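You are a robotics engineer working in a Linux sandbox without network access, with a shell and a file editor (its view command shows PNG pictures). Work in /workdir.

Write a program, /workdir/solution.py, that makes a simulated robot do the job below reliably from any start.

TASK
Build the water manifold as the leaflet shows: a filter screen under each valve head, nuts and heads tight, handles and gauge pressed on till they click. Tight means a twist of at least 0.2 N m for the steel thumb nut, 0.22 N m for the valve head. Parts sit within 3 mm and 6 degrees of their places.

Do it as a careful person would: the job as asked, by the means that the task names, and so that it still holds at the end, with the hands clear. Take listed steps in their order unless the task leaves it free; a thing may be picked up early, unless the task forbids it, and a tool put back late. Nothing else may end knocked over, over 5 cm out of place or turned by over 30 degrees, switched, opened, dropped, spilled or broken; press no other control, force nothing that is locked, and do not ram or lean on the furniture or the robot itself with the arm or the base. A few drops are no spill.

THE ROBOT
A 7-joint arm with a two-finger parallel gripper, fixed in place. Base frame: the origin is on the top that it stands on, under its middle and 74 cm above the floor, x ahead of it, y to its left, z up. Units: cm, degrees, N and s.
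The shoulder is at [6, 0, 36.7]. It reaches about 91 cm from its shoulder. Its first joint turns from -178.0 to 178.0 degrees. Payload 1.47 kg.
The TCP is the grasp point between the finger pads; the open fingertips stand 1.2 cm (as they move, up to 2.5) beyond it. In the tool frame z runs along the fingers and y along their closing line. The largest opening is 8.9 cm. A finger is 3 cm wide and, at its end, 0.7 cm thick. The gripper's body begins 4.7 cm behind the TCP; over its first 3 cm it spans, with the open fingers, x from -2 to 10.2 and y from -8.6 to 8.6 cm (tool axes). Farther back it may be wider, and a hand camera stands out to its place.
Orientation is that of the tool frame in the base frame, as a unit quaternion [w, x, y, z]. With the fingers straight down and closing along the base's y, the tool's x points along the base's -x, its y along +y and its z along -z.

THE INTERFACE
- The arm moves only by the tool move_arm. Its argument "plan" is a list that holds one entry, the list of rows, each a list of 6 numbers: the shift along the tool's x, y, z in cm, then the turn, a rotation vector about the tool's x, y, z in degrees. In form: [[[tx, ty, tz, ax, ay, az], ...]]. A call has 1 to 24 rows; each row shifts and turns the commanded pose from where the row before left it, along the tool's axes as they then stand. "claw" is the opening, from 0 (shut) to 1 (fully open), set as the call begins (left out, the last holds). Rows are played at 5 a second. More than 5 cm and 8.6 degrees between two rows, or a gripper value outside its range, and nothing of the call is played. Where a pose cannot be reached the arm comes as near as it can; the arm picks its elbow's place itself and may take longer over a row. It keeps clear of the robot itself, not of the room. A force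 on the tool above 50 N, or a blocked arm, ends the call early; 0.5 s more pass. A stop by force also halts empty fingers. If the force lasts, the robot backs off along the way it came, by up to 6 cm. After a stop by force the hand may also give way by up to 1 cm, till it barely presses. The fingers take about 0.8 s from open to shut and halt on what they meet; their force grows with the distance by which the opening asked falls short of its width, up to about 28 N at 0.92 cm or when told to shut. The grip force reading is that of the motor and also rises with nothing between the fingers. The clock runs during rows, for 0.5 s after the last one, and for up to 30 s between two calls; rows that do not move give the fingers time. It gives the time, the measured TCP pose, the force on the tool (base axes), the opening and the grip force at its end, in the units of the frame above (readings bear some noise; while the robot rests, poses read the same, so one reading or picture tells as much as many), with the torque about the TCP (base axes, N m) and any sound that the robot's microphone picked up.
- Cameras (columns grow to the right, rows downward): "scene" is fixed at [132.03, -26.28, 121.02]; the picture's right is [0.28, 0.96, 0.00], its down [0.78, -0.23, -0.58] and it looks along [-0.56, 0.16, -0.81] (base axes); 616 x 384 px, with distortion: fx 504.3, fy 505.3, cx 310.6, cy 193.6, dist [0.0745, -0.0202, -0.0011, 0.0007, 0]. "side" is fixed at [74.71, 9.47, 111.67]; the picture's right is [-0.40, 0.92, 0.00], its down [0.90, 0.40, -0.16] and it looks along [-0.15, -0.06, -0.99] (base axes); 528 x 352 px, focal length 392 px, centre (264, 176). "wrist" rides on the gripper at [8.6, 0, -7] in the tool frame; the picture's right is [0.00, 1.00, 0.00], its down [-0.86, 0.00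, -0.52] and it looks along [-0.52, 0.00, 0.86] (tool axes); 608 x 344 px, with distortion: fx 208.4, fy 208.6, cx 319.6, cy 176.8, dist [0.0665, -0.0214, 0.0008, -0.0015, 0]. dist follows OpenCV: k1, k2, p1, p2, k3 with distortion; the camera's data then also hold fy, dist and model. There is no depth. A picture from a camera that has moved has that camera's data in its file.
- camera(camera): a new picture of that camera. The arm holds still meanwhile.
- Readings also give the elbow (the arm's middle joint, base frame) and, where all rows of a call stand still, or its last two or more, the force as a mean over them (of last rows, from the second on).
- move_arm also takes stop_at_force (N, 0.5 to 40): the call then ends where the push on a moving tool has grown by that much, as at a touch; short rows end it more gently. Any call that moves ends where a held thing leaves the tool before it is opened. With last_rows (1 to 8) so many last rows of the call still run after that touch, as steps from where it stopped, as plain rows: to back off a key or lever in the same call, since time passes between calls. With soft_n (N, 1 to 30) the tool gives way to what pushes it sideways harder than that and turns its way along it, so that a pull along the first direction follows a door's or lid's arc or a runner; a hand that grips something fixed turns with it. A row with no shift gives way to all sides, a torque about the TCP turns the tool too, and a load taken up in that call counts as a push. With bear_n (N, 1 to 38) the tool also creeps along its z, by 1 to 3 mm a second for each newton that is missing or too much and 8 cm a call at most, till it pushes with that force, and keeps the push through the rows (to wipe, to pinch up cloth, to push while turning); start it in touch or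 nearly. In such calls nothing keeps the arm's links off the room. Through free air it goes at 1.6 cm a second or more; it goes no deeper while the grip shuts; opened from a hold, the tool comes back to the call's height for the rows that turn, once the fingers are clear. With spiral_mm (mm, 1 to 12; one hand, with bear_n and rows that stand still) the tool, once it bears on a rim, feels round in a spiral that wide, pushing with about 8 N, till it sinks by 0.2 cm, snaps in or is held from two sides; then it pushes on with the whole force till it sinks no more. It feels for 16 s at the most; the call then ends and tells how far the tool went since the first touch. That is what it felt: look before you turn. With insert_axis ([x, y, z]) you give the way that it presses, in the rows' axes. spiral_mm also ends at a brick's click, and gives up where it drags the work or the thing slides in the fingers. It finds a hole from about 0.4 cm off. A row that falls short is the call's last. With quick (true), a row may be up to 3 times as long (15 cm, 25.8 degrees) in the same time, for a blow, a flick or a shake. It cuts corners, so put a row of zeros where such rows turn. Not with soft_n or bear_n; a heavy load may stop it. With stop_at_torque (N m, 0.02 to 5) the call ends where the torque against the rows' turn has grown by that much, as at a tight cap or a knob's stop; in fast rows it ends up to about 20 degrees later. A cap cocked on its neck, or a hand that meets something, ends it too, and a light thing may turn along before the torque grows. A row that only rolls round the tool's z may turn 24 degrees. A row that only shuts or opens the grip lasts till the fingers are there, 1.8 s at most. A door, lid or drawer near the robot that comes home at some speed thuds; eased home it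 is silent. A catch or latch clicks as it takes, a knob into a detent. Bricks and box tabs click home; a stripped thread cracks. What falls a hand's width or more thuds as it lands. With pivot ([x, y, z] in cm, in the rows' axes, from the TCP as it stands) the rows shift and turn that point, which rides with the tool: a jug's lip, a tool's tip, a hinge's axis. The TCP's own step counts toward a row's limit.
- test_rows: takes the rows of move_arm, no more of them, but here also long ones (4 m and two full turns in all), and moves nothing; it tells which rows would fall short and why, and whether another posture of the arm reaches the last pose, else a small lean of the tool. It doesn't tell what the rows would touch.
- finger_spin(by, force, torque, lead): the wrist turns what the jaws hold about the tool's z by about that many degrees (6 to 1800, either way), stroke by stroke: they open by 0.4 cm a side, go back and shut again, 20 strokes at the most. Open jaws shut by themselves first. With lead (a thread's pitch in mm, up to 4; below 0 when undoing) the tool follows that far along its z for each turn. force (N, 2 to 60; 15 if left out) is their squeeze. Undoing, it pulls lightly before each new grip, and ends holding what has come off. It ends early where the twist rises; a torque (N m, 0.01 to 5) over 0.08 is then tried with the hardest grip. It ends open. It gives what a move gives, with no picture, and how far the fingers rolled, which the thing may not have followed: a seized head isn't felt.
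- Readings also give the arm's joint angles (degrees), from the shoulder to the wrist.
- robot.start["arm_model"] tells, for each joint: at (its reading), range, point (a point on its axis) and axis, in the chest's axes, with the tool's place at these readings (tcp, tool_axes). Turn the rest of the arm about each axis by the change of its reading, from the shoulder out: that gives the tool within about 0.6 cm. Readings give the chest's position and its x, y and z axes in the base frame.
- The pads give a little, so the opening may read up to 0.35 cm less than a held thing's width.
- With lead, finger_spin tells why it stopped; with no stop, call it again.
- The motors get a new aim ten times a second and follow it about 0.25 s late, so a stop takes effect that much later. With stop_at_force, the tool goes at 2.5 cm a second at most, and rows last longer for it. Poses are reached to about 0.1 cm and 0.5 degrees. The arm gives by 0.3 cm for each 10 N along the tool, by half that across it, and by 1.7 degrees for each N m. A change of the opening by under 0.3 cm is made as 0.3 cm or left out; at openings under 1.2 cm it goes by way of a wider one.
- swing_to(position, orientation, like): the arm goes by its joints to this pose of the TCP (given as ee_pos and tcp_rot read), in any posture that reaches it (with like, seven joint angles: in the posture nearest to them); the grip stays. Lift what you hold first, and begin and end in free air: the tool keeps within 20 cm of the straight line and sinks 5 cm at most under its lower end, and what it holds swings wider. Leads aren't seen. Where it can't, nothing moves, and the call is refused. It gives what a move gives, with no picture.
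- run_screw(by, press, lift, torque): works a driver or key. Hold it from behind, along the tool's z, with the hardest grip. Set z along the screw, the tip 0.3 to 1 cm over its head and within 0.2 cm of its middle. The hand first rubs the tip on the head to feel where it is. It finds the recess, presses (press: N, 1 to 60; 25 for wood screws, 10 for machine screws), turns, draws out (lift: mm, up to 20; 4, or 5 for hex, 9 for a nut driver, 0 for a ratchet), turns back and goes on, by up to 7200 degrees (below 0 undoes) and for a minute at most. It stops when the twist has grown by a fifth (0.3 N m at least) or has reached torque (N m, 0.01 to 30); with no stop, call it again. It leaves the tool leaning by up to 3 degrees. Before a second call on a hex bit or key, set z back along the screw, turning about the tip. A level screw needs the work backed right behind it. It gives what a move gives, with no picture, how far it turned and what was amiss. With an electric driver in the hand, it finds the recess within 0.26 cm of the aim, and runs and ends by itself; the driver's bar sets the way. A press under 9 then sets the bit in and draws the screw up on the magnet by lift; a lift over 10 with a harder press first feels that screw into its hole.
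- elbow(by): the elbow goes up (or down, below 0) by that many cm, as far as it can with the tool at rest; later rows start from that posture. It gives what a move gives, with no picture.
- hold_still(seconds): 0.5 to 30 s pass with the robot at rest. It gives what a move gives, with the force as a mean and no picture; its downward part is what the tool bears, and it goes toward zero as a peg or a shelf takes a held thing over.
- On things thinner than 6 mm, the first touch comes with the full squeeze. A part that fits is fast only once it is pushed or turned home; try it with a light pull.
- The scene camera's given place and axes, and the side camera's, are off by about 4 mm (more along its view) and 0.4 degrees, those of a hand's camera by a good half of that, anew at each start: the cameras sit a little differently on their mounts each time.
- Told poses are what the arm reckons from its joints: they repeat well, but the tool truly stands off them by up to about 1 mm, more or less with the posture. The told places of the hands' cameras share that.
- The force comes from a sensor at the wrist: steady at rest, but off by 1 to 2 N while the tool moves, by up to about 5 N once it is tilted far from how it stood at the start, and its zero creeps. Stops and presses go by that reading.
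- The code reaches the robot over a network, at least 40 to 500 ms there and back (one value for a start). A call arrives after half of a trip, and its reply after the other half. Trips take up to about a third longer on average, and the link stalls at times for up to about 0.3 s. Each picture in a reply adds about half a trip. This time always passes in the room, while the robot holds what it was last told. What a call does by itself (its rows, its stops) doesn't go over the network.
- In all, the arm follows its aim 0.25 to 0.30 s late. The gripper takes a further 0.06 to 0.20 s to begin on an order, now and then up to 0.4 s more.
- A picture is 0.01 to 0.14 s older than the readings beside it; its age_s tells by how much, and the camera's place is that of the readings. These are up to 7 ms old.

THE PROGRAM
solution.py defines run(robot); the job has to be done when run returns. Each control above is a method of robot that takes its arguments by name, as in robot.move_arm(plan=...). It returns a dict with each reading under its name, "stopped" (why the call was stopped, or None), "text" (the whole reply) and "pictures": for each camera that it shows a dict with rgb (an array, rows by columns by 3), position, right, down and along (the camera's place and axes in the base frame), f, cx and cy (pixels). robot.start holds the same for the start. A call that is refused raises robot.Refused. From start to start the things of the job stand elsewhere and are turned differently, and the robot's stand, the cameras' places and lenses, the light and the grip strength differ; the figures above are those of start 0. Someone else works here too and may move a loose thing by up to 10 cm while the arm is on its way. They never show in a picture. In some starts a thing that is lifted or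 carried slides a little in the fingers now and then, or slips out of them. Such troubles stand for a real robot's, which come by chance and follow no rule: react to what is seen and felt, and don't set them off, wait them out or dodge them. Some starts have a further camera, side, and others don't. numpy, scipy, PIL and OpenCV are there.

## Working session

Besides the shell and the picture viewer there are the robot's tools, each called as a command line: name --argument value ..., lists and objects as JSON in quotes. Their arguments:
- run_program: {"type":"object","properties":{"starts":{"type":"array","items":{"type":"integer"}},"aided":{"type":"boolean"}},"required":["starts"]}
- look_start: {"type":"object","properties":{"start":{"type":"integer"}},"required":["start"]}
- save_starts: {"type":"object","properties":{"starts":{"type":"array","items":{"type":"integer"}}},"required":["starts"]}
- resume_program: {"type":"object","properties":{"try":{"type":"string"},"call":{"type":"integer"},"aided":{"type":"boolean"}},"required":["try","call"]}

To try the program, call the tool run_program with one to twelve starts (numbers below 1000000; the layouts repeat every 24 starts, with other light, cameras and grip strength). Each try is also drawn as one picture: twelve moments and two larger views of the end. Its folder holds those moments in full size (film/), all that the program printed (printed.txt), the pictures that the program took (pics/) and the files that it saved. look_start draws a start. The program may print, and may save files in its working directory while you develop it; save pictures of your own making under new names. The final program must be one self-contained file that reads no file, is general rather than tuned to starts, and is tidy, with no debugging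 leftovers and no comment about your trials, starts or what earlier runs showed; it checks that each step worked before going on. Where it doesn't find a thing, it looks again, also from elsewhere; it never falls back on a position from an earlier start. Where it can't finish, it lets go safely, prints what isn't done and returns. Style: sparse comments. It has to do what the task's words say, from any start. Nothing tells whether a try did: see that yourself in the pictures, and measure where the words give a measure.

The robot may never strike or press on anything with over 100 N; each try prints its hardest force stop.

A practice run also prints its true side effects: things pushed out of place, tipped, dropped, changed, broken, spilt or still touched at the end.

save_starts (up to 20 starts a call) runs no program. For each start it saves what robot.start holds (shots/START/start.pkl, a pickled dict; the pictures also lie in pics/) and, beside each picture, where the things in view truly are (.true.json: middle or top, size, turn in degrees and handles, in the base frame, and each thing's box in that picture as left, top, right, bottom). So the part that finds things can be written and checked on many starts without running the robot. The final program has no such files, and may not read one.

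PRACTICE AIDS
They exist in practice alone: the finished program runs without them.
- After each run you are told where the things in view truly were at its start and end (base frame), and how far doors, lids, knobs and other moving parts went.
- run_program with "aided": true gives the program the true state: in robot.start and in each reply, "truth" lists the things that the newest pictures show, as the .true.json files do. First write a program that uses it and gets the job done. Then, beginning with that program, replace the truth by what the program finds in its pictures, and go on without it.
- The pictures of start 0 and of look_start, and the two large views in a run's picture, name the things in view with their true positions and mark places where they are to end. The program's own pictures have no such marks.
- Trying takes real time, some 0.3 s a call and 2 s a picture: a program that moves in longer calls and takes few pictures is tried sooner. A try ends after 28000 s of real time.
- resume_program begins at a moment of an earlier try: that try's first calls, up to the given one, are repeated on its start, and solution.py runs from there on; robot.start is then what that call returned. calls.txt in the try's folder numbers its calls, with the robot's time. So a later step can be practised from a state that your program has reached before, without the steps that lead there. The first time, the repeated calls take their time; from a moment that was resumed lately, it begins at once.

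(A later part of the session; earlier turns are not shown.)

```bash
cd /workdir && cat src/p45_detect.py
```

```text
# ---------------------------------------------------------------- finding the loose parts

LIKELY, SURE = 0.22, 0.48  # shares of an outline that lie on edges in the pictures
Match = collections.namedtuple("Match", "merit support kind pose")
NOTHING = Match(0, 0, None, None)
merit = operator.attrgetter("merit")
DOUBT = {"steel": 0.3, "white": 0.35, "brown": 0.3}


def paint_match(colours, paint):
    """How well log colours, taken relative to the mat's, agree with a paint: 0 to 1."""
    r, g, b = np.moveaxis(colours, -1, 0)
    if paint == "red":
        return ramp(r - g - np.maximum(g - b, 0), 0.25, 0.5)
    if paint == "blue":
        return ramp(b - r, 0.6, 0.85)
    if paint == "brass":
        return ramp(g - b, 0.14, 0.3)
    if paint == "brown":
        return ramp(r - g, 0.09, 0.15) * ramp(g - r, -0.45, -0.3)
    if paint == "black":
        return ramp(-g, 0.5, 0.9) * ramp(b - g, -0.2, -0.05)
    if paint == "hole":
        return ramp(-g, 0.3, 0.9)
    pale = ramp(b - r, 0.1, 0.2) * ramp(r - b, -0.85, -0.6)
    if paint == "mesh":
        return ramp(0.3 * pale - g, 0.15, 0.5) * ramp(b - g, -0.2, -0.05)
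    if paint == "steel":
        return np.maximum(pale, 0.6 * ramp(-g, 0.2, 0.7) * ramp(b - g, -0.2, -0.05)) * ramp(g, -1.6, -1.2)
    return pale * (ramp(g, -0.45, -0.2) if paint == "white" else ramp(g, -1.4, -1))


class Sighting:
    """A view, with those of its pixels set aside that known things explain."""

    def __init__(self, view, scene):
        self.view, self.colours = view, mat_colours(view, scene.bench)
        self.free = view.clear.copy()
        self.wooden = np.ones_like(self.free)
        coarse = level_grid(np.arange(0.5, view.size[0], 2), np.arange(0.5, view.size[1], 2), 0)[..., :2]
        beneath = apply(inverse(scene.bench), view.on_level(coarse, 0))[:, 1].reshape(coarse.shape[:2])
        self.wooden[cv2.resize(beneath, view.size) < TABLE_EDGE + 0.25] = 0
        for shape, T in scene.furniture() + scene.bodies():
            self.explain(shape, T)

    def explain(self, shape, T):
        covered = np.zeros_like(self.free)
        for solid in shape.solids:
            self.view.fill(covered, apply(T, solid.corners), 1 if solid is BRACKET.solids[0] else 2)
        covered = cv2.dilate(covered, np.ones((5, 5), np.uint8))
        self.wooden[covered > 0] = 0
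        self.free[covered > 1] = 0

    def evidence(self, points, paints):
        """For each paint: how well the pixels at these points match it, and whether they can tell."""
        pixels = self.view.project(points)
        colours, free, wooden = (sample(image, pixels) for image in (self.colours, self.free, self.wooden))
        return [(paint_match(colours, p), free if p in ("red", "blue", "brass", "hole") else free * wooden)
                for p in paints]

    def worth(self, point, radius):
        """How much this view tells about a place."""
        pixels = self.view.project(point + level_grid(*[np.linspace(-0.6, 0.6, 5) * radius] * 2, 0))
        steep = unit(self.view.eye - point)[2]
        return sample(self.free, pixels).mean() * ramp(steep, 0.4, 0.7) / np.linalg.norm(self.view.eye - point)


def likely_spots(sightings, scene, kind):
    """Places where the kind's paint shows in most views, the likeliest first."""
    grid = apply(scene.bench, level_grid(np.arange(-70, 64, 0.5), np.arange(TABLE_EDGE - 1, 36, 0.5), 0))
    grid[..., 2] = scene.ground(grid)
    heat = 0
    for rise in (1.3, min(np.ptp(kind.shape.corners[:, 2]), 4)):
        total, weight = 0, 0.3
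        for sighting in sightings:
            (match, telling), = sighting.evidence(grid + rise * Z, [kind.paint])
            share = telling * np.minimum(30 / np.linalg.norm(sighting.view.eye - grid, axis=2), 1.2) ** 4
            total, weight = total + share * match, weight + share
        heat = np.maximum(heat, (total / weight) ** 2)
    blur = min(kind.shape.radius, 5) * 0.7
    heat = ndimage.gaussian_filter(heat, blur) - 0.7 * ndimage.gaussian_filter(heat, 2.5 * blur)
    peaks = (heat == ndimage.maximum_filter(heat, int(3 * blur) | 1)) & (heat > 0.02)
    return grid[peaks][np.argsort(-heat[peaks])]


class Patch:
    """The best views of one place, laid flat on a level through it, to match painted outlines against."""

    def __init__(self, sightings, kind, spot, span):
        self.shape, self.centre = kind.shape, spot + 1.2 * Z
        self.step = np.clip(self.shape.radius / 12, 0.14, 0.4)
        self.half = int((self.shape.radius + 2) / self.step)
        self.span = int(span / self.step)
        self.paints = list(dict.fromkeys(s.colour for s in self.shape.solids))
        marks = self.step * np.arange(-self.half - self.span, self.half + self.span + 1)
        worth = [s.worth(self.centre, self.shape.radius) for s in sightings]
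        self.sightings = [sightings[i] for i in np.argsort(worth)[:-5:-1] if worth[i] > 0.3 * max(worth)]
        self.views, self.maps = [s.view for s in self.sightings], []
        doubts = [DOUBT.get(p, 0.5) for p in self.paints] + [0]
        for sighting in self.sightings:
            found = sighting.evidence(self.centre + level_grid(marks, marks, 0), self.paints + [kind.paint])
            layers = [(match - doubt) * telling for (match, telling), doubt in zip(found, doubts)]
            self.maps.append(np.float32(np.dstack(layers) * unit(sighting.view.eye - self.centre)[2]))

    def template(self, eye, T):
        canvas = np.zeros((2 * self.half + 1, 2 * self.half + 1, len(self.paints) + 1), np.float32)
        layers = np.eye(canvas.shape[2])
        facing = np.sign((eye - T[:3, 3]) @ T[:3, 2])
        hulls = []
        for solid in sorted(self.shape.solids, key=lambda s: (s.corners[:, 2] * facing).max()):
            rays = apply(T, solid.corners) - eye
            flat = (eye + rays * (self.centre[2] - eye[2]) / rays[:, 2:] - T[:3, 3])[:, :2]
            hulls.append((cv2.convexHull(np.int32((flat / self.step + self.half) * 8 + 0.5)), solid.colour))
        cv2.polylines(canvas, [h for h, _ in hulls], True, -0.5 * layers[-1], 5, shift=3)
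        for hull, paint in hulls:
            cv2.fillConvexPoly(canvas, hull, layers[self.paints.index(paint)] * (1 + 3 * (paint == "hole")), shift=3)
        return canvas

    def scores(self, T):
        """The area that the pose explains, less the area that speaks against it, for each level shift."""
        total = sum(cv2.matchTemplate(m, self.template(v.eye, T), cv2.TM_CCORR) for v, m in zip(self.views, self.maps))
        return total * self.step ** 2 / len(self.views)

    def best_shift(self, T):
        _, score, _, cell = cv2.minMaxLoc(self.scores(T))
        return score, shifted(T, np.r_[(np.array(cell) - self.span) * self.step, 0])

    def score(self, T):
        cell = (T[:2, 3] - self.centre[:2]) / self.step + self.span
        return sample(self.scores(T), cell[None, None]).item()


def holes_shown(sightings, shape, T):
    """Above 0 where the holes that should be in sight look dark, below 0 where they don't."""
    holes = np.array([s.corners.mean(0) for s in shape.solids if s.colour == "hole"]).reshape(-1, 3)
    total = 0
    for sighting in sightings if len(holes) else ():
        eye = apply(inverse(T), sighting.view.eye)
        (dark, telling), = sighting.evidence(apply(T, holes)[None], ["hole"])
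        total += np.sum((dark - 0.4) * telling * ~shape.hides(eye, holes)) * ramp(abs(unit(eye)[2]), 0.3, 0.6)
    return np.clip(total / len(sightings), -0.4, 0.4)


def recognise(sightings, scene, kind, spot, guesses=()):
    """The likeliest pose of a part of this kind near a spot."""
    shape = kind.shape
    for span in ([shape.radius, 1.6] if kind.long else [shape.radius]):
        patch = Patch(sightings, kind, spot, span)
        if not patch.views:
            return NOTHING
        levels = np.unique(scene.ground(spot + level_grid(*[np.linspace(-1, 1, 3) * min(shape.radius + 0.5, 4)] * 2, 0)))
        trials = [patch.best_shift(pose((*spot[:2], level - (shape.corners @ R[2]).min()), R))
                  for R in kind.rests for level in levels]
        trials.sort(key=lambda t: -t[0])
        spot = np.r_[trials[0][1][:2, 3], spot[2]]
    others = scene.near(spot, shape.radius + 3)

    def rated(T, odds):
        edges = support(patch.views, shape, T, others)
        afloat = scene.gap(apply(T, shape.cloud))
        odds *= np.exp(2 * holes_shown(patch.sightings, shape, T)) / (1 + (afloat / 0.6) ** 2)
        return Match(odds * patch.score(T) * edges ** 3, edges, kind, T)

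    def settled(T):
        level = fit(patch.views, shape, functools.partial(nudged, T), [0.6, 0.6, 0.2, 1e-3, 1e-3, 0.4], others,
                    reaches=(3, 2, 1.5))
        free = refit(patch.views, shape, level, others, reaches=(2.5, 1.5, 1.2))
        return max(rated(level, 1.25), rated(free, 1), key=merit)

    best, begun = max([NOTHING, *map(settled, guesses)], key=merit), []
    for score, T in trials:
        alike = [S for S in begun if np.allclose(S[2], T[2], atol=0.01)]
        sure = best.support > SURE
        if score <= 0.3 * trials[0][0] or len(begun) >= (5 if sure or best.support < LIKELY else 12):
            break
        if len(alike) < (2 if sure else 8) and all(angle(T[:3, 2], S[:3, 2]) > 30 for S in alike):
            begun.append(T)
            best = max(best, settled(T), key=merit)
    tilt = 8 if kind.long else 18
    for axis, degrees in ((Y, tilt), (Y, -tilt), (X, tilt), (X, -tilt), (Z, 1.4 * tilt)):
        if best.support > LIKELY and (best.support < SURE or len(levels) > 1):
            best = max(best, settled(best.pose @ pose(rotation=turn(axis, degrees))), key=merit)
    return best


def find_missing(views, scene, families=FAMILIES, least=LIKELY, tries=8):
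    """Adds to the scene those parts that it lacks and the views show."""
    families = [f for f in families if any(len(scene.of(k)) < k.count for k in f)]
    sightings = [Sighting(v, scene) for v in views if families]
    for family in families:
        tried = {}
        while wanted := [k for k in family if len(scene.of(k)) < k.count]:
            best = NOTHING
            for spot in likely_spots(sightings, scene, wanted[0])[:tries]:
                if tuple(spot) not in tried:
                    tried[tuple(spot)] = [recognise(sightings, scene, k, spot) for k in wanted]
                best = max(best, *(m for m in tried[tuple(spot)] if m.kind in wanted), NOTHING, key=merit)
                if best.support > SURE:
                    break
            if best.support < least:
                break
            scene.things.append(Thing(best.kind, best.pose))
            scene.things[-1].info = best.merit, best.support, []  #DEV
            for sighting in sightings:
                sighting.explain(best.kind.shape, best.pose)
            tried = {s: m for s, m in tried.items() if length(s - best.pose[:3, 3]) > 3 * best.kind.shape.radius}
```

```bash
cd /workdir && cat src/p4_arm.py
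```

```text
# ---------------------------------------------------------------- the arm

class Kinematics:
    """Forward and inverse kinematics, for many postures at once."""

    def __init__(self, start):
        model = start["arm_model"]
        chest = pose(start["chest position"], np.array(start["chest axes"]).T)
        self.at = np.array(model["at"])
        self.points = apply(chest, model["point"])
        self.axes = unit(np.array(model["axis"]) @ chest[:3, :3].T)
        axes = np.array(model["tool_axes"])
        self.tool = chest @ pose(model["tcp"], frame(axes[2], axes[0]))
        self.low, self.high = (np.array(model["range"]) + (7, -7)).T
        self.low[3] = 33  # short of a straight elbow

    def forward(self, joints):
        """Tool poses, and a point on each joint's axis with that axis."""
        change = np.radians(np.atleast_2d(joints) - self.at)
        n = len(change)
        turns = Rotation.from_rotvec((change[..., None] * self.axes).reshape(-1, 3)).as_matrix()
        turns = turns.reshape(n, 7, 3, 3)
        R, t = np.broadcast_to(np.eye(3), (n, 3, 3)), np.zeros((n, 3))
        points, axes = [], []
        for i in range(7):
            points.append(R @ self.points[i] + t)
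            axes.append(R @ self.axes[i])
            R = R @ turns[:, i]
            t = points[-1] - R @ self.points[i]
        T = np.tile(np.eye(4), (n, 1, 1))
        T[:, :3, :3], T[:, :3, 3] = R, t
        return T @ self.tool, np.stack(points, 1), np.stack(axes, 1)

    def solve(self, targets, seeds, swivel=0.05, rounds=25):
        """Postures near the seeds that reach the targets, and which of them are usable."""
        targets = np.asarray(targets).reshape(-1, 4, 4)
        q = np.array(np.broadcast_to(seeds, (len(targets), 7)), float)
        freedom = np.array([1, 1, swivel, 1, 1, 1, 1])
        miss = np.ones(len(q))
        for _ in range(rounds):
            busy = np.flatnonzero(miss > 0.02)
            if not len(busy):
                break
            T, points, axes = self.forward(q[busy])
            error = np.c_[targets[busy, :3, 3] - T[:, :3, 3],
                          20 * rotvec(targets[busy, :3, :3] @ T[:, :3, :3].transpose(0, 2, 1))]
            miss[busy] = np.linalg.norm(error, axis=1)
            Jt = np.concatenate([np.cross(axes, T[:, None, :3, 3] - points), 20 * axes], 2) * freedom[:, None]
            damping = (0.05 + 0.3 * miss[busy])[:, None, None] * np.eye(6)
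            step = Jt @ np.linalg.solve(Jt.transpose(0, 2, 1) @ Jt + damping, error[..., None])
            step = np.degrees(step[..., 0]) * freedom
            q[busy] += step / np.maximum(1, np.abs(step).max(1, keepdims=True) / 30)
            q[:, 3] = np.maximum(q[:, 3], self.low[3] - 4)
        return q, (miss < 0.1) & self.allowed(q)

    def allowed(self, q):
        return ((q >= self.low) & (q <= self.high)).all(-1)

    def postures(self, targets, swivel=0):
        """Elbow-up postures for these tool poses, and which of them are usable."""
        targets = np.asarray(targets).reshape(-1, 4, 4)
        wrist = targets[:, :3, 3] - 24 * targets[:, :3, 2] - SHOULDER
        bearing = np.degrees(np.arctan2(wrist[:, 1], wrist[:, 0]))
        R = targets[:, :3, :3]
        yaw = np.degrees(np.arctan2(R[:, 1, 0] + R[:, 0, 1], R[:, 0, 0] - R[:, 1, 1]))
        seeds = np.tile([0.0, 30, swivel, 105, 0, 45, 0], (len(targets), 1))
        seeds[:, 0], seeds[:, 6] = bearing - 0.7 * swivel, wrap(bearing - yaw)
        q = self.solve(targets, seeds)[0]
        q[:, [4, 6]] = wrap(q[:, [4, 6]])
        return self.solve(targets, q, rounds=5)

    def links(self, joints):
        """Centres and radii of balls that cover the arm from the shoulder to the wrist."""
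        _, points, axes = self.forward(joints)
        shoulder, elbow, wrist = points[:, 1], points[:, 3], points[:, 5]
        upper, hinge, fore, across = axes[:, 2], axes[:, 3], axes[:, 4], axes[:, 5]
        balls = [(shoulder, 6.5), (shoulder + 8 * axes[:, 1], 6), (shoulder + 10 * upper + 5 * axes[:, 1], 6),
                 (shoulder + 18 * upper, 6), (elbow + 4 * hinge - 4 * upper, 6), (elbow, 6), (elbow - 8 * hinge, 6),
                 (wrist - 26 * fore - 6 * hinge, 6.5), (wrist - 26 * fore, 5.5), (wrist - 19 * fore, 5.5),
                 (wrist - 12 * fore - 4 * across, 5.5), (wrist - 6 * fore - 8 * across, 4.5),
                 (wrist - 8 * across, 5), (wrist - 3 * across, 5), (wrist + 2 * across, 5.5)]
        return np.stack([b[0] for b in balls], 1), np.array([b[1] for b in balls])


class Thing:
    """A part, and where it is taken to be."""

    def __init__(self, kind, T):
        self.kind, self.pose, self.fitted, self.failures = kind, T, False, 0


class Scene:
    """What stands in the room, and how far the robot keeps from it."""

    def __init__(self):
        self.bench = self.bracket = self.leaflet = None
        self.things, self.last_seen = [], {}

    def of(self, kind):
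        return [t for t in self.things if t.kind is kind]

    def loose(self, kind):
        return [t for t in self.of(kind) if not t.fitted]

    def forget(self, thing):
        self.things.remove(thing)
        self.last_seen[thing.kind] = thing.pose[:3, 3]

    def furniture(self):
        return [(STAND, np.eye(4)), (LEAFLET_STAND, self.leaflet)]

    def settled(self, kind, T):
        """The pose made exact where the part stands upright on level ground."""
        if kind in (CLAMPS, SCREENS) and T[2, 2] < 0:
            T = T @ pose(rotation=turn(X, 180))
        corners = kind.shape.corners
        level = self.ground(T[None, :3, 3])[0] - corners[:, 2].min()
        if abs(T[2, 3] - level) > 0.35 or abs(T[2, 0]) * kind.shape.radius > 0.4 or T[2, 2] < 0.985:
            return T
        return flat_pose(*T[:2, 3], level, heading(T[:3, 0]))

    def bodies(self, skip=()):
        things = [(t.kind.shape, t.pose) for t in self.things if t not in skip]
        return things + ([(BRACKET, self.bracket)] if self.bracket is not None else [])

    def near(self, point, reach, skip=()):
        return [(shape, T) for shape, T in self.bodies(skip) if length(T[:3, 3] - point) < shape.radius + reach]

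    def assembly(self, point):
        """The bracket and what is fitted to it, as far as they lie near a point, in the bracket's frame."""
        bodies = [(BRACKET, self.bracket)] + [(t.kind.shape, t.pose) for t in self.things if t.fitted]
        return Shape(*(s.at(inverse(self.bracket) @ T) for shape, T in bodies for s in shape.solids
                       if not s.smooth or length(apply(T, s.corners) - point).min() < 9))

    def move_bracket(self, T):
        for thing in self.things:
            if thing.fitted:
                thing.pose = T @ inverse(self.bracket) @ thing.pose
        self.bracket = T

    def ground(self, points):
        """The height of the table, the mat or the bracket's plate under these points."""
        height = np.zeros(points.shape[:-1])
        for solid, T in ((BENCH.solids[1], self.bench), (BRACKET.solids[0], self.bracket)):
            local, low, high = apply(inverse(T), points), solid.corners.min(0), solid.corners.max(0)
            height[((local > low) & (local < high))[..., :2].all(-1)] = high[2]
        return height

    def furniture_gaps(self, points):
        gaps = [STAND.gap(points) - 0.8]
        gaps.append(points[..., 2] - 12 if self.bench is None else BENCH.gap(apply(inverse(self.bench), points)))
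        if self.leaflet is not None:
            gaps.append(LEAFLET_STAND.gap(apply(inverse(self.leaflet), points)) - 0.8)
        return np.min(gaps, 0)

    def gap(self, points, skip=()):
        """The least distance of these points from anything."""
        points = points.reshape(-1, 3)
        least = self.furniture_gaps(points).min()
        points = points[points[:, 2] < 16]
        for shape, T in self.bodies(skip):
            near = points[np.linalg.norm(points - T[:3, 3], axis=1) < shape.radius + 3]
            if len(near):
                least = min(least, shape.gap(apply(inverse(T), near)).min())
        return least

    def cloud(self, centre, skip=()):
        """Points on the things round a place."""
        points = np.vstack([apply(T, shape.cloud) for shape, T in self.bodies(skip)])
        return points[np.linalg.norm(points - centre, axis=1) < 16]

    def hand_gap(self, tool, opening, cloud):
        """The hand's least distance from a cloud of points and, but for its fingertips, from the furniture."""
        shape, points = hand_model(round(opening, 1))
        local = apply(inverse(tool), cloud)
        local = local[(local[:, 2] < 4) & ((np.abs(local[:, 0]) < 3) | (local[:, 2] < -3))]
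        least = self.furniture_gaps(apply(tool, points[points[:, 2] < 0])).min() - 0.3
        return min(least, shape.gap(local).min()) if len(local) else least

    def arm_gap(self, centres, radii):
        least = (centres[..., 2] - radii - 9).min()
        if self.leaflet is not None:
            least = min(least, (leaflet_distance(apply(inverse(self.leaflet), centres)) - radii).min())
        return least


def leaflet_distance(points):
    slope = unit([0, 15.1, 26.5])
    nearest = np.clip(points[..., :1], -21.1, 21.1) * X + np.clip(points @ slope, 0, 30.5)[..., None] * slope
    return np.linalg.norm(points - nearest, axis=-1)


def row_between(A, B):
    step = inverse(A) @ B
    return [float(v) for v in np.r_[step[:3, 3], np.degrees(rotvec(step[:3, :3]))]]


def straight(A, B, step=4.5, degrees=8.0):
    """Evenly spaced poses after A, up to B."""
    twist = twist_between(A, B)
    n = int(np.ceil(max(distance(A, B) / step, np.degrees(np.linalg.norm(twist[3:])) / degrees, 1)))
    return [nudged(A, twist * (i + 1) / n) for i in range(n)]


STILL = [0.0] * 6
WIDEST = 8.87


class Arm:
    """Moves the arm and keeps its latest readings."""

    def __init__(self, robot, scene):
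        self.robot, self.scene = robot, scene
        self.kin = Kinematics(robot.start)
        self.load, self.clicks = None, 0
        self.read(robot.start)

    def read(self, reply):
        w, x, y, z = reply["tcp_rot"]
        self.tool = pose(reply["ee_pos"], Rotation.from_quat([x, y, z, w]).as_matrix())
        self.joints = np.array(reply["joint angles"])
        self.opening = reply["finger_gap"]
        self.force = np.array(reply["force"])
        self.clicks += any(word in reply["text"].partition("heard")[2] for word in ("snap", "click"))
        self.reply = reply
        return reply

    def play(self, rows, opening=None, **options):
        if opening is not None:
            options["claw"] = float(np.clip(opening / WIDEST, 0, 1))
        return self.read(self.robot.move_arm(plan=[rows], **options))

    def follow(self, poses, **options):
        """Goes through the poses; tells whether nothing stopped it."""
        poses = list(poses)
        while poses:
            poses = straight(self.tool, poses[0], 4.95, 8.5) + poses[1:]
            leg, poses = poses[:24], poses[24:]
            reply = self.play([row_between(a, b) for a, b in zip([self.tool] + leg, leg)], **options)
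            options.pop("opening", None)
            if reply["stopped"] or not self.is_at(leg[-1], 1.2, 4):
                return False
        return True

    def is_at(self, T, cm, degrees):
        return distance(self.tool, T) < cm and np.linalg.norm(twist_between(self.tool, T)[3:]) < np.radians(degrees)

    def line(self, target, step=3.0, **options):
        return self.follow(straight(self.tool, target, step), **options)

    def swing(self, joints):
        T = self.kin.forward(joints)[0][0]
        x, y, z, w = Rotation.from_matrix(T[:3, :3]).as_quat()
        try:
            self.read(self.robot.swing_to(position=T[:3, 3].tolist(), orientation=[w, x, y, z], like=joints.tolist()))
        except self.robot.Refused:
            return False
        return self.is_at(T, 1.2, 4)

    def room(self, joints, opening):
        """The least distance of arm, hand and load from the scene, over these postures."""
        points, skip = hand_model(round(opening, 1))[1], ()
        if self.load:
            thing, hold = self.load
            points, skip = np.vstack([points, apply(hold, thing.kind.shape.wire(2.0))]), (thing,)
        points = apply_each(self.kin.forward(joints)[0], points)
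        return min(self.scene.gap(points, skip), self.scene.arm_gap(*self.kin.links(joints)))

    def raised(self, joints, height):
        """A posture with the tool that much higher, drawn toward mid-reach."""
        T = self.kin.forward(joints)[0][0]
        out = (T[:3, 3] - SHOULDER) * (1, 1, 0)
        reach = np.linalg.norm(out)
        pull = np.clip(np.clip(reach, 36, 62) - reach, -0.6 * height, 0.6 * height)
        q, usable = self.kin.solve(shifted(T, height * Z + pull * unit(out)), joints)
        return q[0] if usable[0] else None

    def route(self, start, goal, opening):
        """Postures along a free way from start to goal."""
        need = min(2.0, self.room(start, opening) - 0.2, self.room(goal, opening) - 0.2)
        for rise, fall in ((0, 0), (0, 5), (5, 0), (6, 6), (12, 12), (20, 20), (30, 30)):
            stops = [start, self.raised(start, rise), self.raised(goal, fall), goal]
            if any(q is None for q in stops):
                continue
            path = np.vstack([np.linspace(a, b, int(np.abs(b - a).max()) + 2) for a, b in zip(stops, stops[1:])])
            if self.room(path[::2], opening) >= need:
                return path
        return None

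    def travel(self, goal, opening=None, first=()):
        """Goes through the poses in first, then by a free way to the posture goal."""
        widest = max(self.opening, opening or 0)
        start = self.joints
        for T in first:
            start = self.kin.solve(T, start, swivel=1)[0][0]
        path = self.route(start, goal, widest)
        if path is None:
            return False
        poses, previous = [self.tool, *first], None
        for T in self.kin.forward(path)[0]:
            row = row_between(poses[-1], T)
            if previous is not None and (np.linalg.norm(row[:3]) > 4.9 or np.linalg.norm(row[3:]) > 8.5):
                poses += straight(poses[-1], previous, 4.95, 8.55)
            previous = T
        poses += straight(poses[-1], previous, 4.95, 8.55)
        arrived = self.follow(poses[1:], opening=opening)
        if arrived and np.abs(self.joints - goal).max() < 40:
            return True
        if self.reply["stopped"] or self.room(np.linspace(self.joints, goal, 30), widest) < 1.5:
            return arrived
        return self.swing(goal) or (arrived and self.is_at(previous, 1.2, 4))
```

```bash
cd /workdir && cat src/p5_look.py src/p6_grasp.py
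```

```text
# ---------------------------------------------------------------- looking

def joint_time(a, b):
    """About the seconds that the arm takes between postures."""
    return (np.abs(a - b) / np.array([25, 25, 40, 35, 43, 43, 43])).max(-1)


def downward(yaw):
    return turn(Z, yaw) @ frame(-Z, X)


def in_sight(view, shape, T, others):
    sight = view.eye - T[:3, 3]
    if length(sight) > 36 or unit(sight)[2] < 0.55 or not view.shows(view.project(T[:3, 3])):
        return False
    whole = shape.visible_edges(apply(inverse(T), view.eye), 1.5 / view.scale(T[:3, 3]))[0]
    return len(outline(view, shape, T, others)[0]) > 0.65 * len(whole)


class Eyes:
    """Takes pictures and keeps the scene up to date."""

    def __init__(self, robot, arm, scene):
        self.robot, self.arm, self.scene = robot, arm, scene
        self.mount_error = np.eye(4)

    def snap(self):
        reply = self.robot.camera(camera="wrist")
        view = View(reply["pictures"]["wrist"], self.arm.tool, self.arm.opening)
        view.pose = view.told @ self.mount_error
        keep_view(self, view, reply)  #DEV
        return view

    def go_to_any(self, tools, costs):
        joints, usable = self.arm.kin.postures(tools)
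        costs = np.asarray(costs) + joint_time(joints, self.arm.joints) + np.abs(joints[:, 4]) / 40
        opening = None if self.arm.load else WIDEST
        free = (i for i in np.argsort(costs) if usable[i] and self.arm.room(joints[i], WIDEST) > 2.2)
        return any(self.arm.travel(joints[i], opening) for i in itertools.islice(free, 4))

    def look_at(self, point, reach, slant=0, side=None, skip=()):
        """A picture from about this far and this slant, if wanted from a given side; none if out of reach."""
        tools, costs = [], []
        around = point + level_grid([-1, 1], [-1, 1], 0).reshape(-1, 3)
        bodies = [(shape, inverse(T)) for shape, T in self.scene.near(point, 12, skip) + self.scene.furniture()]
        for lean, bearing in [(0, 0), *itertools.product((15, 30, 45), range(0, 360, 45))]:
            tilt = turn(turn(Z, bearing) @ Y, lean)
            eye = point + reach * tilt @ Z
            hidden = np.any([shape.hides(apply(back, eye), apply(back, around)) for shape, back in bodies], 0).mean()
            aside = 0 if side is None else abs(wrap(bearing - side)) / 30 if lean else 4
            for back, yaw in itertools.product((0, 5, 11), range(0, 360, 30)):
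                tools.append(pose(eye + back * tilt @ Z, tilt @ downward(yaw)) @ inverse(CAMERA_MOUNT))
                costs.append(abs(lean - slant) / 8 + angle(tools[-1][:3, 2], -Z) / 40 + aside + back / 3 + 8 * hidden)
        return [self.snap()] if self.go_to_any(tools, costs) else []

    def search_bracket(self):
        views = [View(p) for name, p in self.robot.start["pictures"].items() if name != "wrist"]
        bracket = spot_bracket(views)
        for bearing in (-45, 0, 45, 90, -90):
            if bracket is not None:
                break
            place = SHOULDER + turn(Z, bearing) @ [45, 0, 0]
            if self.go_to_any([pose(place, downward(bearing + a)) for a in (-90, 0, 90)], 0):
                views = views[-3:] + [self.snap(), View(self.robot.camera(camera="scene")["pictures"]["scene"])]
                bracket = spot_bracket(views[-2:])
        if bracket is None:
            raise Trouble("the bracket is nowhere to be seen")
        return bracket, views

    def survey(self):
        arm, scene = self.arm, self.scene
        arm.line(shifted(arm.tool, max(0, 35 - arm.tool[2, 3]) * Z), 4.5)
        bracket, fixed = self.search_bracket()
        scene.bench = scene.bracket = bracket
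        scene.leaflet = find_leaflet(fixed, bracket)
        bearing, way = heading(bracket[:3, 3] - SHOULDER), -np.sign(arm.joints[6])
        views = []
        for height, yaw in ((32, 120), (17, 90), (17, 0), (17, -90)):
            rotation = downward(bearing + way * yaw)
            tools = [pose(apply(bracket, (0, -y, height + up)), rotation) for y in (2, 7, 12) for up in (0, 5, 10)]
            if self.go_to_any(tools, 3 * np.arange(len(tools))):
                views.append(self.snap())
            if len(views) == 1:
                scene.leaflet = find_leaflet(fixed + views, bracket)
        if len(views) < 3:
            raise Trouble("the bracket can't be looked at from above")
        self.mount_error, bracket = calibrate(views, place_bracket(views[:2], bracket))
        scene.bench = scene.bracket = bracket
        scene.leaflet = find_leaflet(fixed + views, bracket)
        find_missing(views + self.sweep(27), scene)

    def sweep(self, reach, slant=0):
        places = ((20, 8), (38, 2), (42, -14), (20, -18), (0, -20), (-20, -18), (-38, -12), (-38, 6), (-18, 10))
        return [v for x, y in places for v in self.look_at(apply(self.scene.bench, (x, y, 6)), reach - 4, slant)]

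    def review(self, views):
        """Forgets the loose things that these views fail to show where they were."""
        scene = self.scene
        for thing in [t for t in scene.things if not t.fitted]:
            shape, T = thing.kind.shape, thing.pose
            others = scene.near(T[:3, 3], shape.radius + 10, (thing,)) + scene.furniture()
            seeing = [v for v in views if in_sight(v, shape, T, others)]
            if seeing and support(seeing, shape, T, others) < 0.1:
                note('   forget', thing.kind.name, T[:3, 3], support(seeing, shape, T, others))  #DEV
                scene.forget(thing)

    def inspect(self, thing):
        """Looks closely at a thing and corrects its kind and pose; returns the views, none if it is gone."""
        scene, point = self.scene, thing.pose[:3, 3]
        family = next(f for f in FAMILIES if thing.kind in f)
        reach = 23 if thing.kind.long else 17
        views = self.look_at(point, reach, 15, skip=(thing,))
        side = heading(views[0].eye - point) if views else 0
        best = NOTHING
        for turns in ((150,), (-90, 70)):
            for by in turns:
                views += self.look_at(point, reach, 33, side + by, (thing,))
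            scene.things.remove(thing)
            self.review(views)
            sightings = [Sighting(v, scene) for v in views]
            spot = np.r_[point[:2], scene.ground(point[None])]
            kinds = [k for k in family if len(scene.of(k)) < k.count or not all(t.fitted for t in scene.of(k))]
            best = max((recognise(sightings, scene, k, spot, [thing.pose] * (k is thing.kind)) for k in kinds), key=merit)
            scene.things.append(thing)
            if best.support > SURE - 0.05 or best.support < 0.12:
                break
        note('   inspect', thing.kind.name, len(views), best.merit, best.support, best.kind and best.kind.name, best.kind and versus(best.pose))  #DEV
        if best.support < LIKELY:
            scene.forget(thing)
            find_missing(views, scene, [family], LIKELY + 0.08, 4)
            return []
        thing.kind, thing.pose = best.kind, scene.settled(best.kind, best.pose)
        find_missing(views, scene, least=SURE - 0.08, tries=2)
        return views

    def search(self, kind, effort):
        """Looks for a part of this kind: first round where one was last seen, then everywhere."""
        scene = self.scene
        family = next(f for f in FAMILIES if kind in f)
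        note('   search', kind.name, effort)  #DEV
        if effort == 0 and kind in scene.last_seen:
            centre = scene.last_seen[kind] * (1, 1, 0) + 5 * Z
            views = [v for side in (0, 120, 240) for v in self.look_at(centre + turn(Z, side) @ (6, 0, 0), 23, 15, side)]
        else:
            views = self.sweep(24 + 4 * (effort % 3), 15 * (effort % 2))
            views += [v for x in (-8, 8) for v in self.look_at(apply(scene.bracket, (x, 0, 12)), 17)]
        self.review(views)
        find_missing(views, scene, [family])
        for spot in likely_spots([Sighting(v, scene) for v in views], scene, kind)[:2 + effort]:
            if scene.loose(kind):
                break
            closer = [v for side in (0, 180) for v in self.look_at(spot + 1.5 * Z, 17, 20, side + 60 * effort)]
            find_missing(closer, scene, [family], tries=3)

    def locate(self, kind):
        """A loose part of this kind, freshly seen from close by, and the views of it."""
        efforts = iter(range(4))
        for _ in range(12):
            if not self.scene.loose(kind):
                if (effort := next(efforts, None)) is None:
                    break
                self.search(kind, effort)
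                continue
            thing = min(self.scene.loose(kind), key=lambda t: (t.failures, distance(t.pose, self.arm.tool)))
            views = self.inspect(thing)
            if views and thing.kind is kind:
                return thing, views
        raise Hopeless(f"no {kind.name} is to be found")

    def align(self, view, point):
        """The bracket's pose as this view shows it round a point; None if it isn't there."""
        scene, load = self.scene, self.arm.load
        shape = scene.assembly(point)
        others = [(load[0].kind.shape, self.arm.tool @ load[1])] if load else []
        T = fit([view], shape, functools.partial(nudged, scene.bracket), [0.3, 0.3, 0.1, 1e-4, 1e-4, 0.004], others)
        note('   align', twist_between(scene.bracket, T)[:3], support([view], shape, T, others))  #DEV
        return T if support([view], shape, T, others) > 0.3 else None


# ---------------------------------------------------------------- choosing grips and places

ABOVE = 5.0
STEEP = -np.cos(np.radians(69))
PITCHES = np.arange(-180, 180, 7.5)
YAWS = range(0, 360, 15)
Grasp = collections.namedtuple("Grasp", "cost tool hold opening joints goal")
Placing = collections.namedtuple("Placing", "cost pose joints")
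Goal = collections.namedtuple("Goal", "poses costs final")


def fingertips(*openings):
    return np.array([(x, side * (gap / 2 + y), tip_depth(gap))
                     for gap in openings for x in (-1.5, -0.5, 0.5, 1.5) for side in (-1, 1) for y in (0, 0.7)])


@functools.lru_cache(None)
def pad_grips(kind):
    """Tool poses in the part's frame that close along its y, a row for each pitch, and how poor each hold is."""
    low, high = kind.band
    tip = tip_depth(kind.width)
    offsets = list(itertools.product(np.linspace(-1.5, 1.5, 13), np.arange(-0.4, 1.3, 0.1)))
    grips = np.array([[pose((low + high) / 2 * Z, turn(Y, pitch) @ downward(0)) @ pose((across, 0, depth - tip))
                       for across, depth in offsets] for pitch in PITCHES])
    band = apply_each(np.linalg.inv(grips), np.outer(np.linspace(low, high, 20), Z))
    cover = ramp(np.minimum(1.5 - np.abs(band[..., 0]), tip - band[..., 2]), 0, 0.15).mean(-1)
    costs = 4 * (1 - cover) ** 1.5 + np.abs(offsets) @ (0.4, 0.1)
    return grips, np.where(cover * (high - low) > 0.45, costs, np.inf)


def stances(thing):
    """Ways to set the jaws: (the part's pose once they have shut, the grip's place on the part, cost)."""
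    T, kind = thing.pose, thing.kind
    if kind.long:
        slides = {0: 0, 2: 0.5, 4.5: 1.5} if kind is CLAMPS else {0: 0, 1: 2.5, 2: 6}
        return [(T @ pose(rotation=turn(X, roll)), flat_pose(way * x, 0, 0, spin), cost + (roll / 11) ** 2)
                for roll in (0, -8, 8, -16, 16, -24, 24) for spin in (0, 180)
                for x, cost in slides.items() for way in ((1, -1) if x else (1,))]
    level = heading(T[2, :2]) if abs(T[2, 2]) < 0.98 else 0
    ends = [T, T @ pose(rotation=turn(Z, level) @ turn(Y, 180) @ turn(Z, -level))] if kind is SCREENS else [T]
    on_corners = kind is HEADS and T[2, 2] > 0.98
    return [(end, flat_pose(0, 0, 0, level + spin), on_corners * abs(wrap(spin, 60)) / 6)
            for end in ends for spin in YAWS]


def awkwardness(joints):
    joints = np.abs(joints)
    return joints[:, 4] / 70 + ramp(joints[:, 6], 135, 170) + 1.5 * ramp(-joints[:, 3], -55, -33)


def tightness(gap):
    return np.inf if gap < 0.08 else 4 * max(0, 0.8 - gap) ** 2 + 0.3 * max(0, 2 - gap)


def grazing(gaps):
    return np.where(gaps > 0.1, 1.3 * ramp(-gaps, -0.3, -0.1), np.inf)


class Planner:
    """Chooses how to take a part so that it can also be put where it has to go."""

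    def __init__(self, arm, scene):
        self.arm, self.kin, self.scene = arm, arm.kin, scene

    def postures_above(self, tools):
        """Postures a little above these tool poses, and their costs; infinite where either is out of reach."""
        joints, usable = self.kin.postures(tools)
        above, reached = self.kin.solve(pose(ABOVE * Z) @ tools, joints, rounds=8)
        costs = awkwardness(joints) + 2 * ramp(tools[:, 2, 2], -1, 0) + 2 * ramp(tools[:, 2, 2], -0.58, STEEP)
        return above, np.where(usable & reached & (np.abs(above - joints).max(1) < 30), costs, np.inf)

    def crowding(self, tool, joints, opening, cloud):
        gap = min(self.scene.hand_gap(shifted(tool, up * Z), opening, cloud) for up in (0, 1.5, ABOVE))
        return tightness(min(gap, self.scene.arm_gap(*self.kin.links(joints)) - 1))

    def placing(self, thing, hold, goal, start):
        """The best of the goal's poses for a part that is held so; None if none will do."""
        kind = thing.kind
        spin = np.eye(4) if kind.long else flat_pose(0, 0, 0, -90 - heading(hold[1, :2]))
        poses = goal.poses @ spin
        tools = poses @ inverse(hold)
        joints, costs = self.postures_above(tools)
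        costs += goal.costs + joint_time(joints, start) / 5
        if goal.final and kind.thread:
            costs += np.abs(joints[:, 6] + 50) / 25
        best = None
        for i in np.argsort(costs):
            if costs[i] >= (best.cost if best else np.inf):
                break
            cloud = self.scene.cloud(poses[i, :3, 3], (thing,))
            cost = costs[i] + self.crowding(tools[i], joints[i], kind.width + 1.4, cloud)
            if cost < (best.cost if best else np.inf):
                best = Placing(cost, poses[i], joints[i])
        return best

    def seat_goal(self, kind, seat):
        yaws = YAWS if not kind.long else (0, 180) if kind is CLAMPS else (0,)
        height = kind.rim - 0.35 if kind is SCREENS else kind.entered
        return Goal(np.array([seat @ flat_pose(0, 0, height, yaw) for yaw in yaws]), 0, True)

    def free_spots(self, thing):
        """Bare places on the mat that the arm reaches with ease."""
        spots = level_grid(np.arange(MAT_SPAN[0] + 5, MAT_SPAN[1] - 4.9, 1.5),
                           np.arange(MAT_SPAN[2] + 5, MAT_SPAN[3] - 3.9, 1.5), MAT_TOP).reshape(-1, 3)
        inset = np.minimum(MAT_SPAN[1] - np.abs(spots[:, 0]), 2 * (spots[:, 1] - MAT_SPAN[2]))
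        spots = apply(self.scene.bench, spots)
        bodies = self.scene.bodies((thing,)) + [(LEAFLET_STAND, self.scene.leaflet)]
        room = np.min([shape.gap(apply(inverse(T), spots + 0.4 * Z)) for shape, T in bodies], 0)
        room = np.minimum(room, inset + 2) - thing.kind.shape.radius
        reach = length((spots - SHOULDER)[:, :2])
        costs = (12 * ramp(-room, -6, 0) ** 2 + 10 * ramp(np.abs(reach - 50), 8, 22) ** 2
                 + length(spots - thing.pose[:3, 3]) / 40 + 50 * (room < 0.5))
        chosen = []
        for i in np.argsort(costs)[:150]:
            if all(length(spots[i] - spot) > 7 for spot in chosen) and costs[i] < costs.min() + 4:
                chosen.append(spots[i])
        return chosen[:2]

    def rest_goal(self, thing, tilt, cost):
        """Poses on the bare mat with the part's axis tilted so far."""
        shape = thing.kind.shape
        poses = np.array([pose(spot - (shape.corners @ R[2]).min() * Z, R)
                          for spot in self.free_spots(thing) for R in resting([tilt], YAWS)])
        costs = [cost + tightness(self.scene.gap(apply(T, shape.cloud) + 0.8 * Z, (thing,))) for T in poses]
        return Goal(poses, np.array(costs) + (self.raising_costs(thing, poses) if abs(tilt) > 45 else 0), False)

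    def raising_costs(self, thing, poses):
        """How hard it would be to stand the part up from each of these lying poses."""
        costs = []
        for lean, camera in ((55, Z), (35, -Z)):
            ways = [turn(np.cross(Z, T[:3, 2]), lean) @ -Z for T in poses]
            tools = np.array([pose(T[:3, 3] - 2.5 * way + 0.5 * Z, frame(way, camera)) for T, way in zip(poses, ways)])
            costs.append([cost if np.isinf(cost) else
                          cost + self.crowding(tool, q, thing.kind.width + 1.6, self.scene.cloud(tool[:3, 3], (thing,)))
                          for tool, q, cost in zip(tools, *self.postures_above(tools))])
        return np.minimum(np.min(costs, 0), 10)

    def grasp(self, thing, goal):
        """The best grasp with which the part can be brought to one of the goal's poses; None if there is none."""
        kind = thing.kind
        grips, poor = pad_grips(kind)
        tips = apply_each(grips, fingertips(kind.width, kind.width + 1.6))
        if goal.final:
            poor = np.where(tips[..., 2].min(-1) >= kind.floor, poor, np.inf)
        else:
            poor = poor + grazing(apply(goal.poses[0], tips)[..., 2].min(-1) - MAT_TOP)
        poor = np.where((goal.poses[0] @ grips)[..., 2, 2] < STEEP, poor, np.inf)
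        if goal.final and kind.thread:
            poor = np.where((PITCHES == 0)[:, None] & (np.abs(grips[..., 0, 3]) < 0.01), poor, np.inf)
        options, on_bench = [], inverse(self.scene.bench)
        for T, place, cost in stances(thing):
            for row in np.flatnonzero(((T @ place @ grips[:, 0])[:, 2, 2] < STEEP) & np.isfinite(poor).any(1)):
                cells = np.flatnonzero(np.isfinite(poor[row]))
                costs = poor[row, cells] + grazing(BENCH.gap(apply(on_bench @ T @ place, tips[row, cells])).min(-1))
                if np.isfinite(costs.min()):
                    grip = place @ grips[row, cells[costs.argmin()]]
                    options.append((cost + costs.min(), T @ grip, inverse(grip)))
        return self.best_grasp(thing, goal, *map(np.array, zip(*options))) if options else None

    def best_grasp(self, thing, goal, costs, tools, holds):
        joints, awkward = self.postures_above(tools)
        costs = costs + awkward + 4 * np.abs(tools[:, 2, 1])
        cloud = self.scene.cloud(thing.pose[:3, 3], (thing,))
        picks = []
        for i in np.argsort(costs):
            if np.isinf(costs[i]) or len(picks) >= 60:
                break
            openings = ((thing.kind.width + spare, cost) for spare, cost in ((2.4, 0), (1.6, 0.3), (1.0, 1.2), (0.6, 3)))
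            cost, opening = min((cost + self.crowding(tools[i], joints[i], gap, cloud), gap) for gap, cost in openings)
            if np.isfinite(cost):
                picks.append(Grasp(costs[i] + cost, tools[i], holds[i], opening, joints[i], goal))
        placed = ((pick, self.placing(thing, pick.hold, goal, pick.joints)) for pick in sorted(picks, key=cost_of))
        whole = (pick._replace(cost=pick.cost + placing.cost) for pick, placing in placed if placing)
        return min(itertools.islice(whole, 8), key=cost_of, default=None)

    def plan(self, thing, seat):
        """A grasp that takes the part to its seat, or else to a better pose on the mat."""
        grasp = self.grasp(thing, self.seat_goal(thing.kind, seat))
        detours = [(0, 5)] if thing.kind.long else [(0, 5), (12, 7), (-12, 7), (90, 11), (-90, 11), (112, 14), (-112, 14)]
        for tilt, cost in detours:
            if (grasp is None or grasp.cost > cost + 4) and (thing.kind is not GAUGES or abs(tilt) > 45):
                other = self.grasp(thing, self.rest_goal(thing, tilt, cost))
                grasp = min(filter(None, (grasp, other)), key=cost_of, default=None)
        if grasp is None:
            raise Trouble(f"the {thing.kind.name} can't be gripped where it lies")
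        return grasp


cost_of = operator.attrgetter("cost")
```

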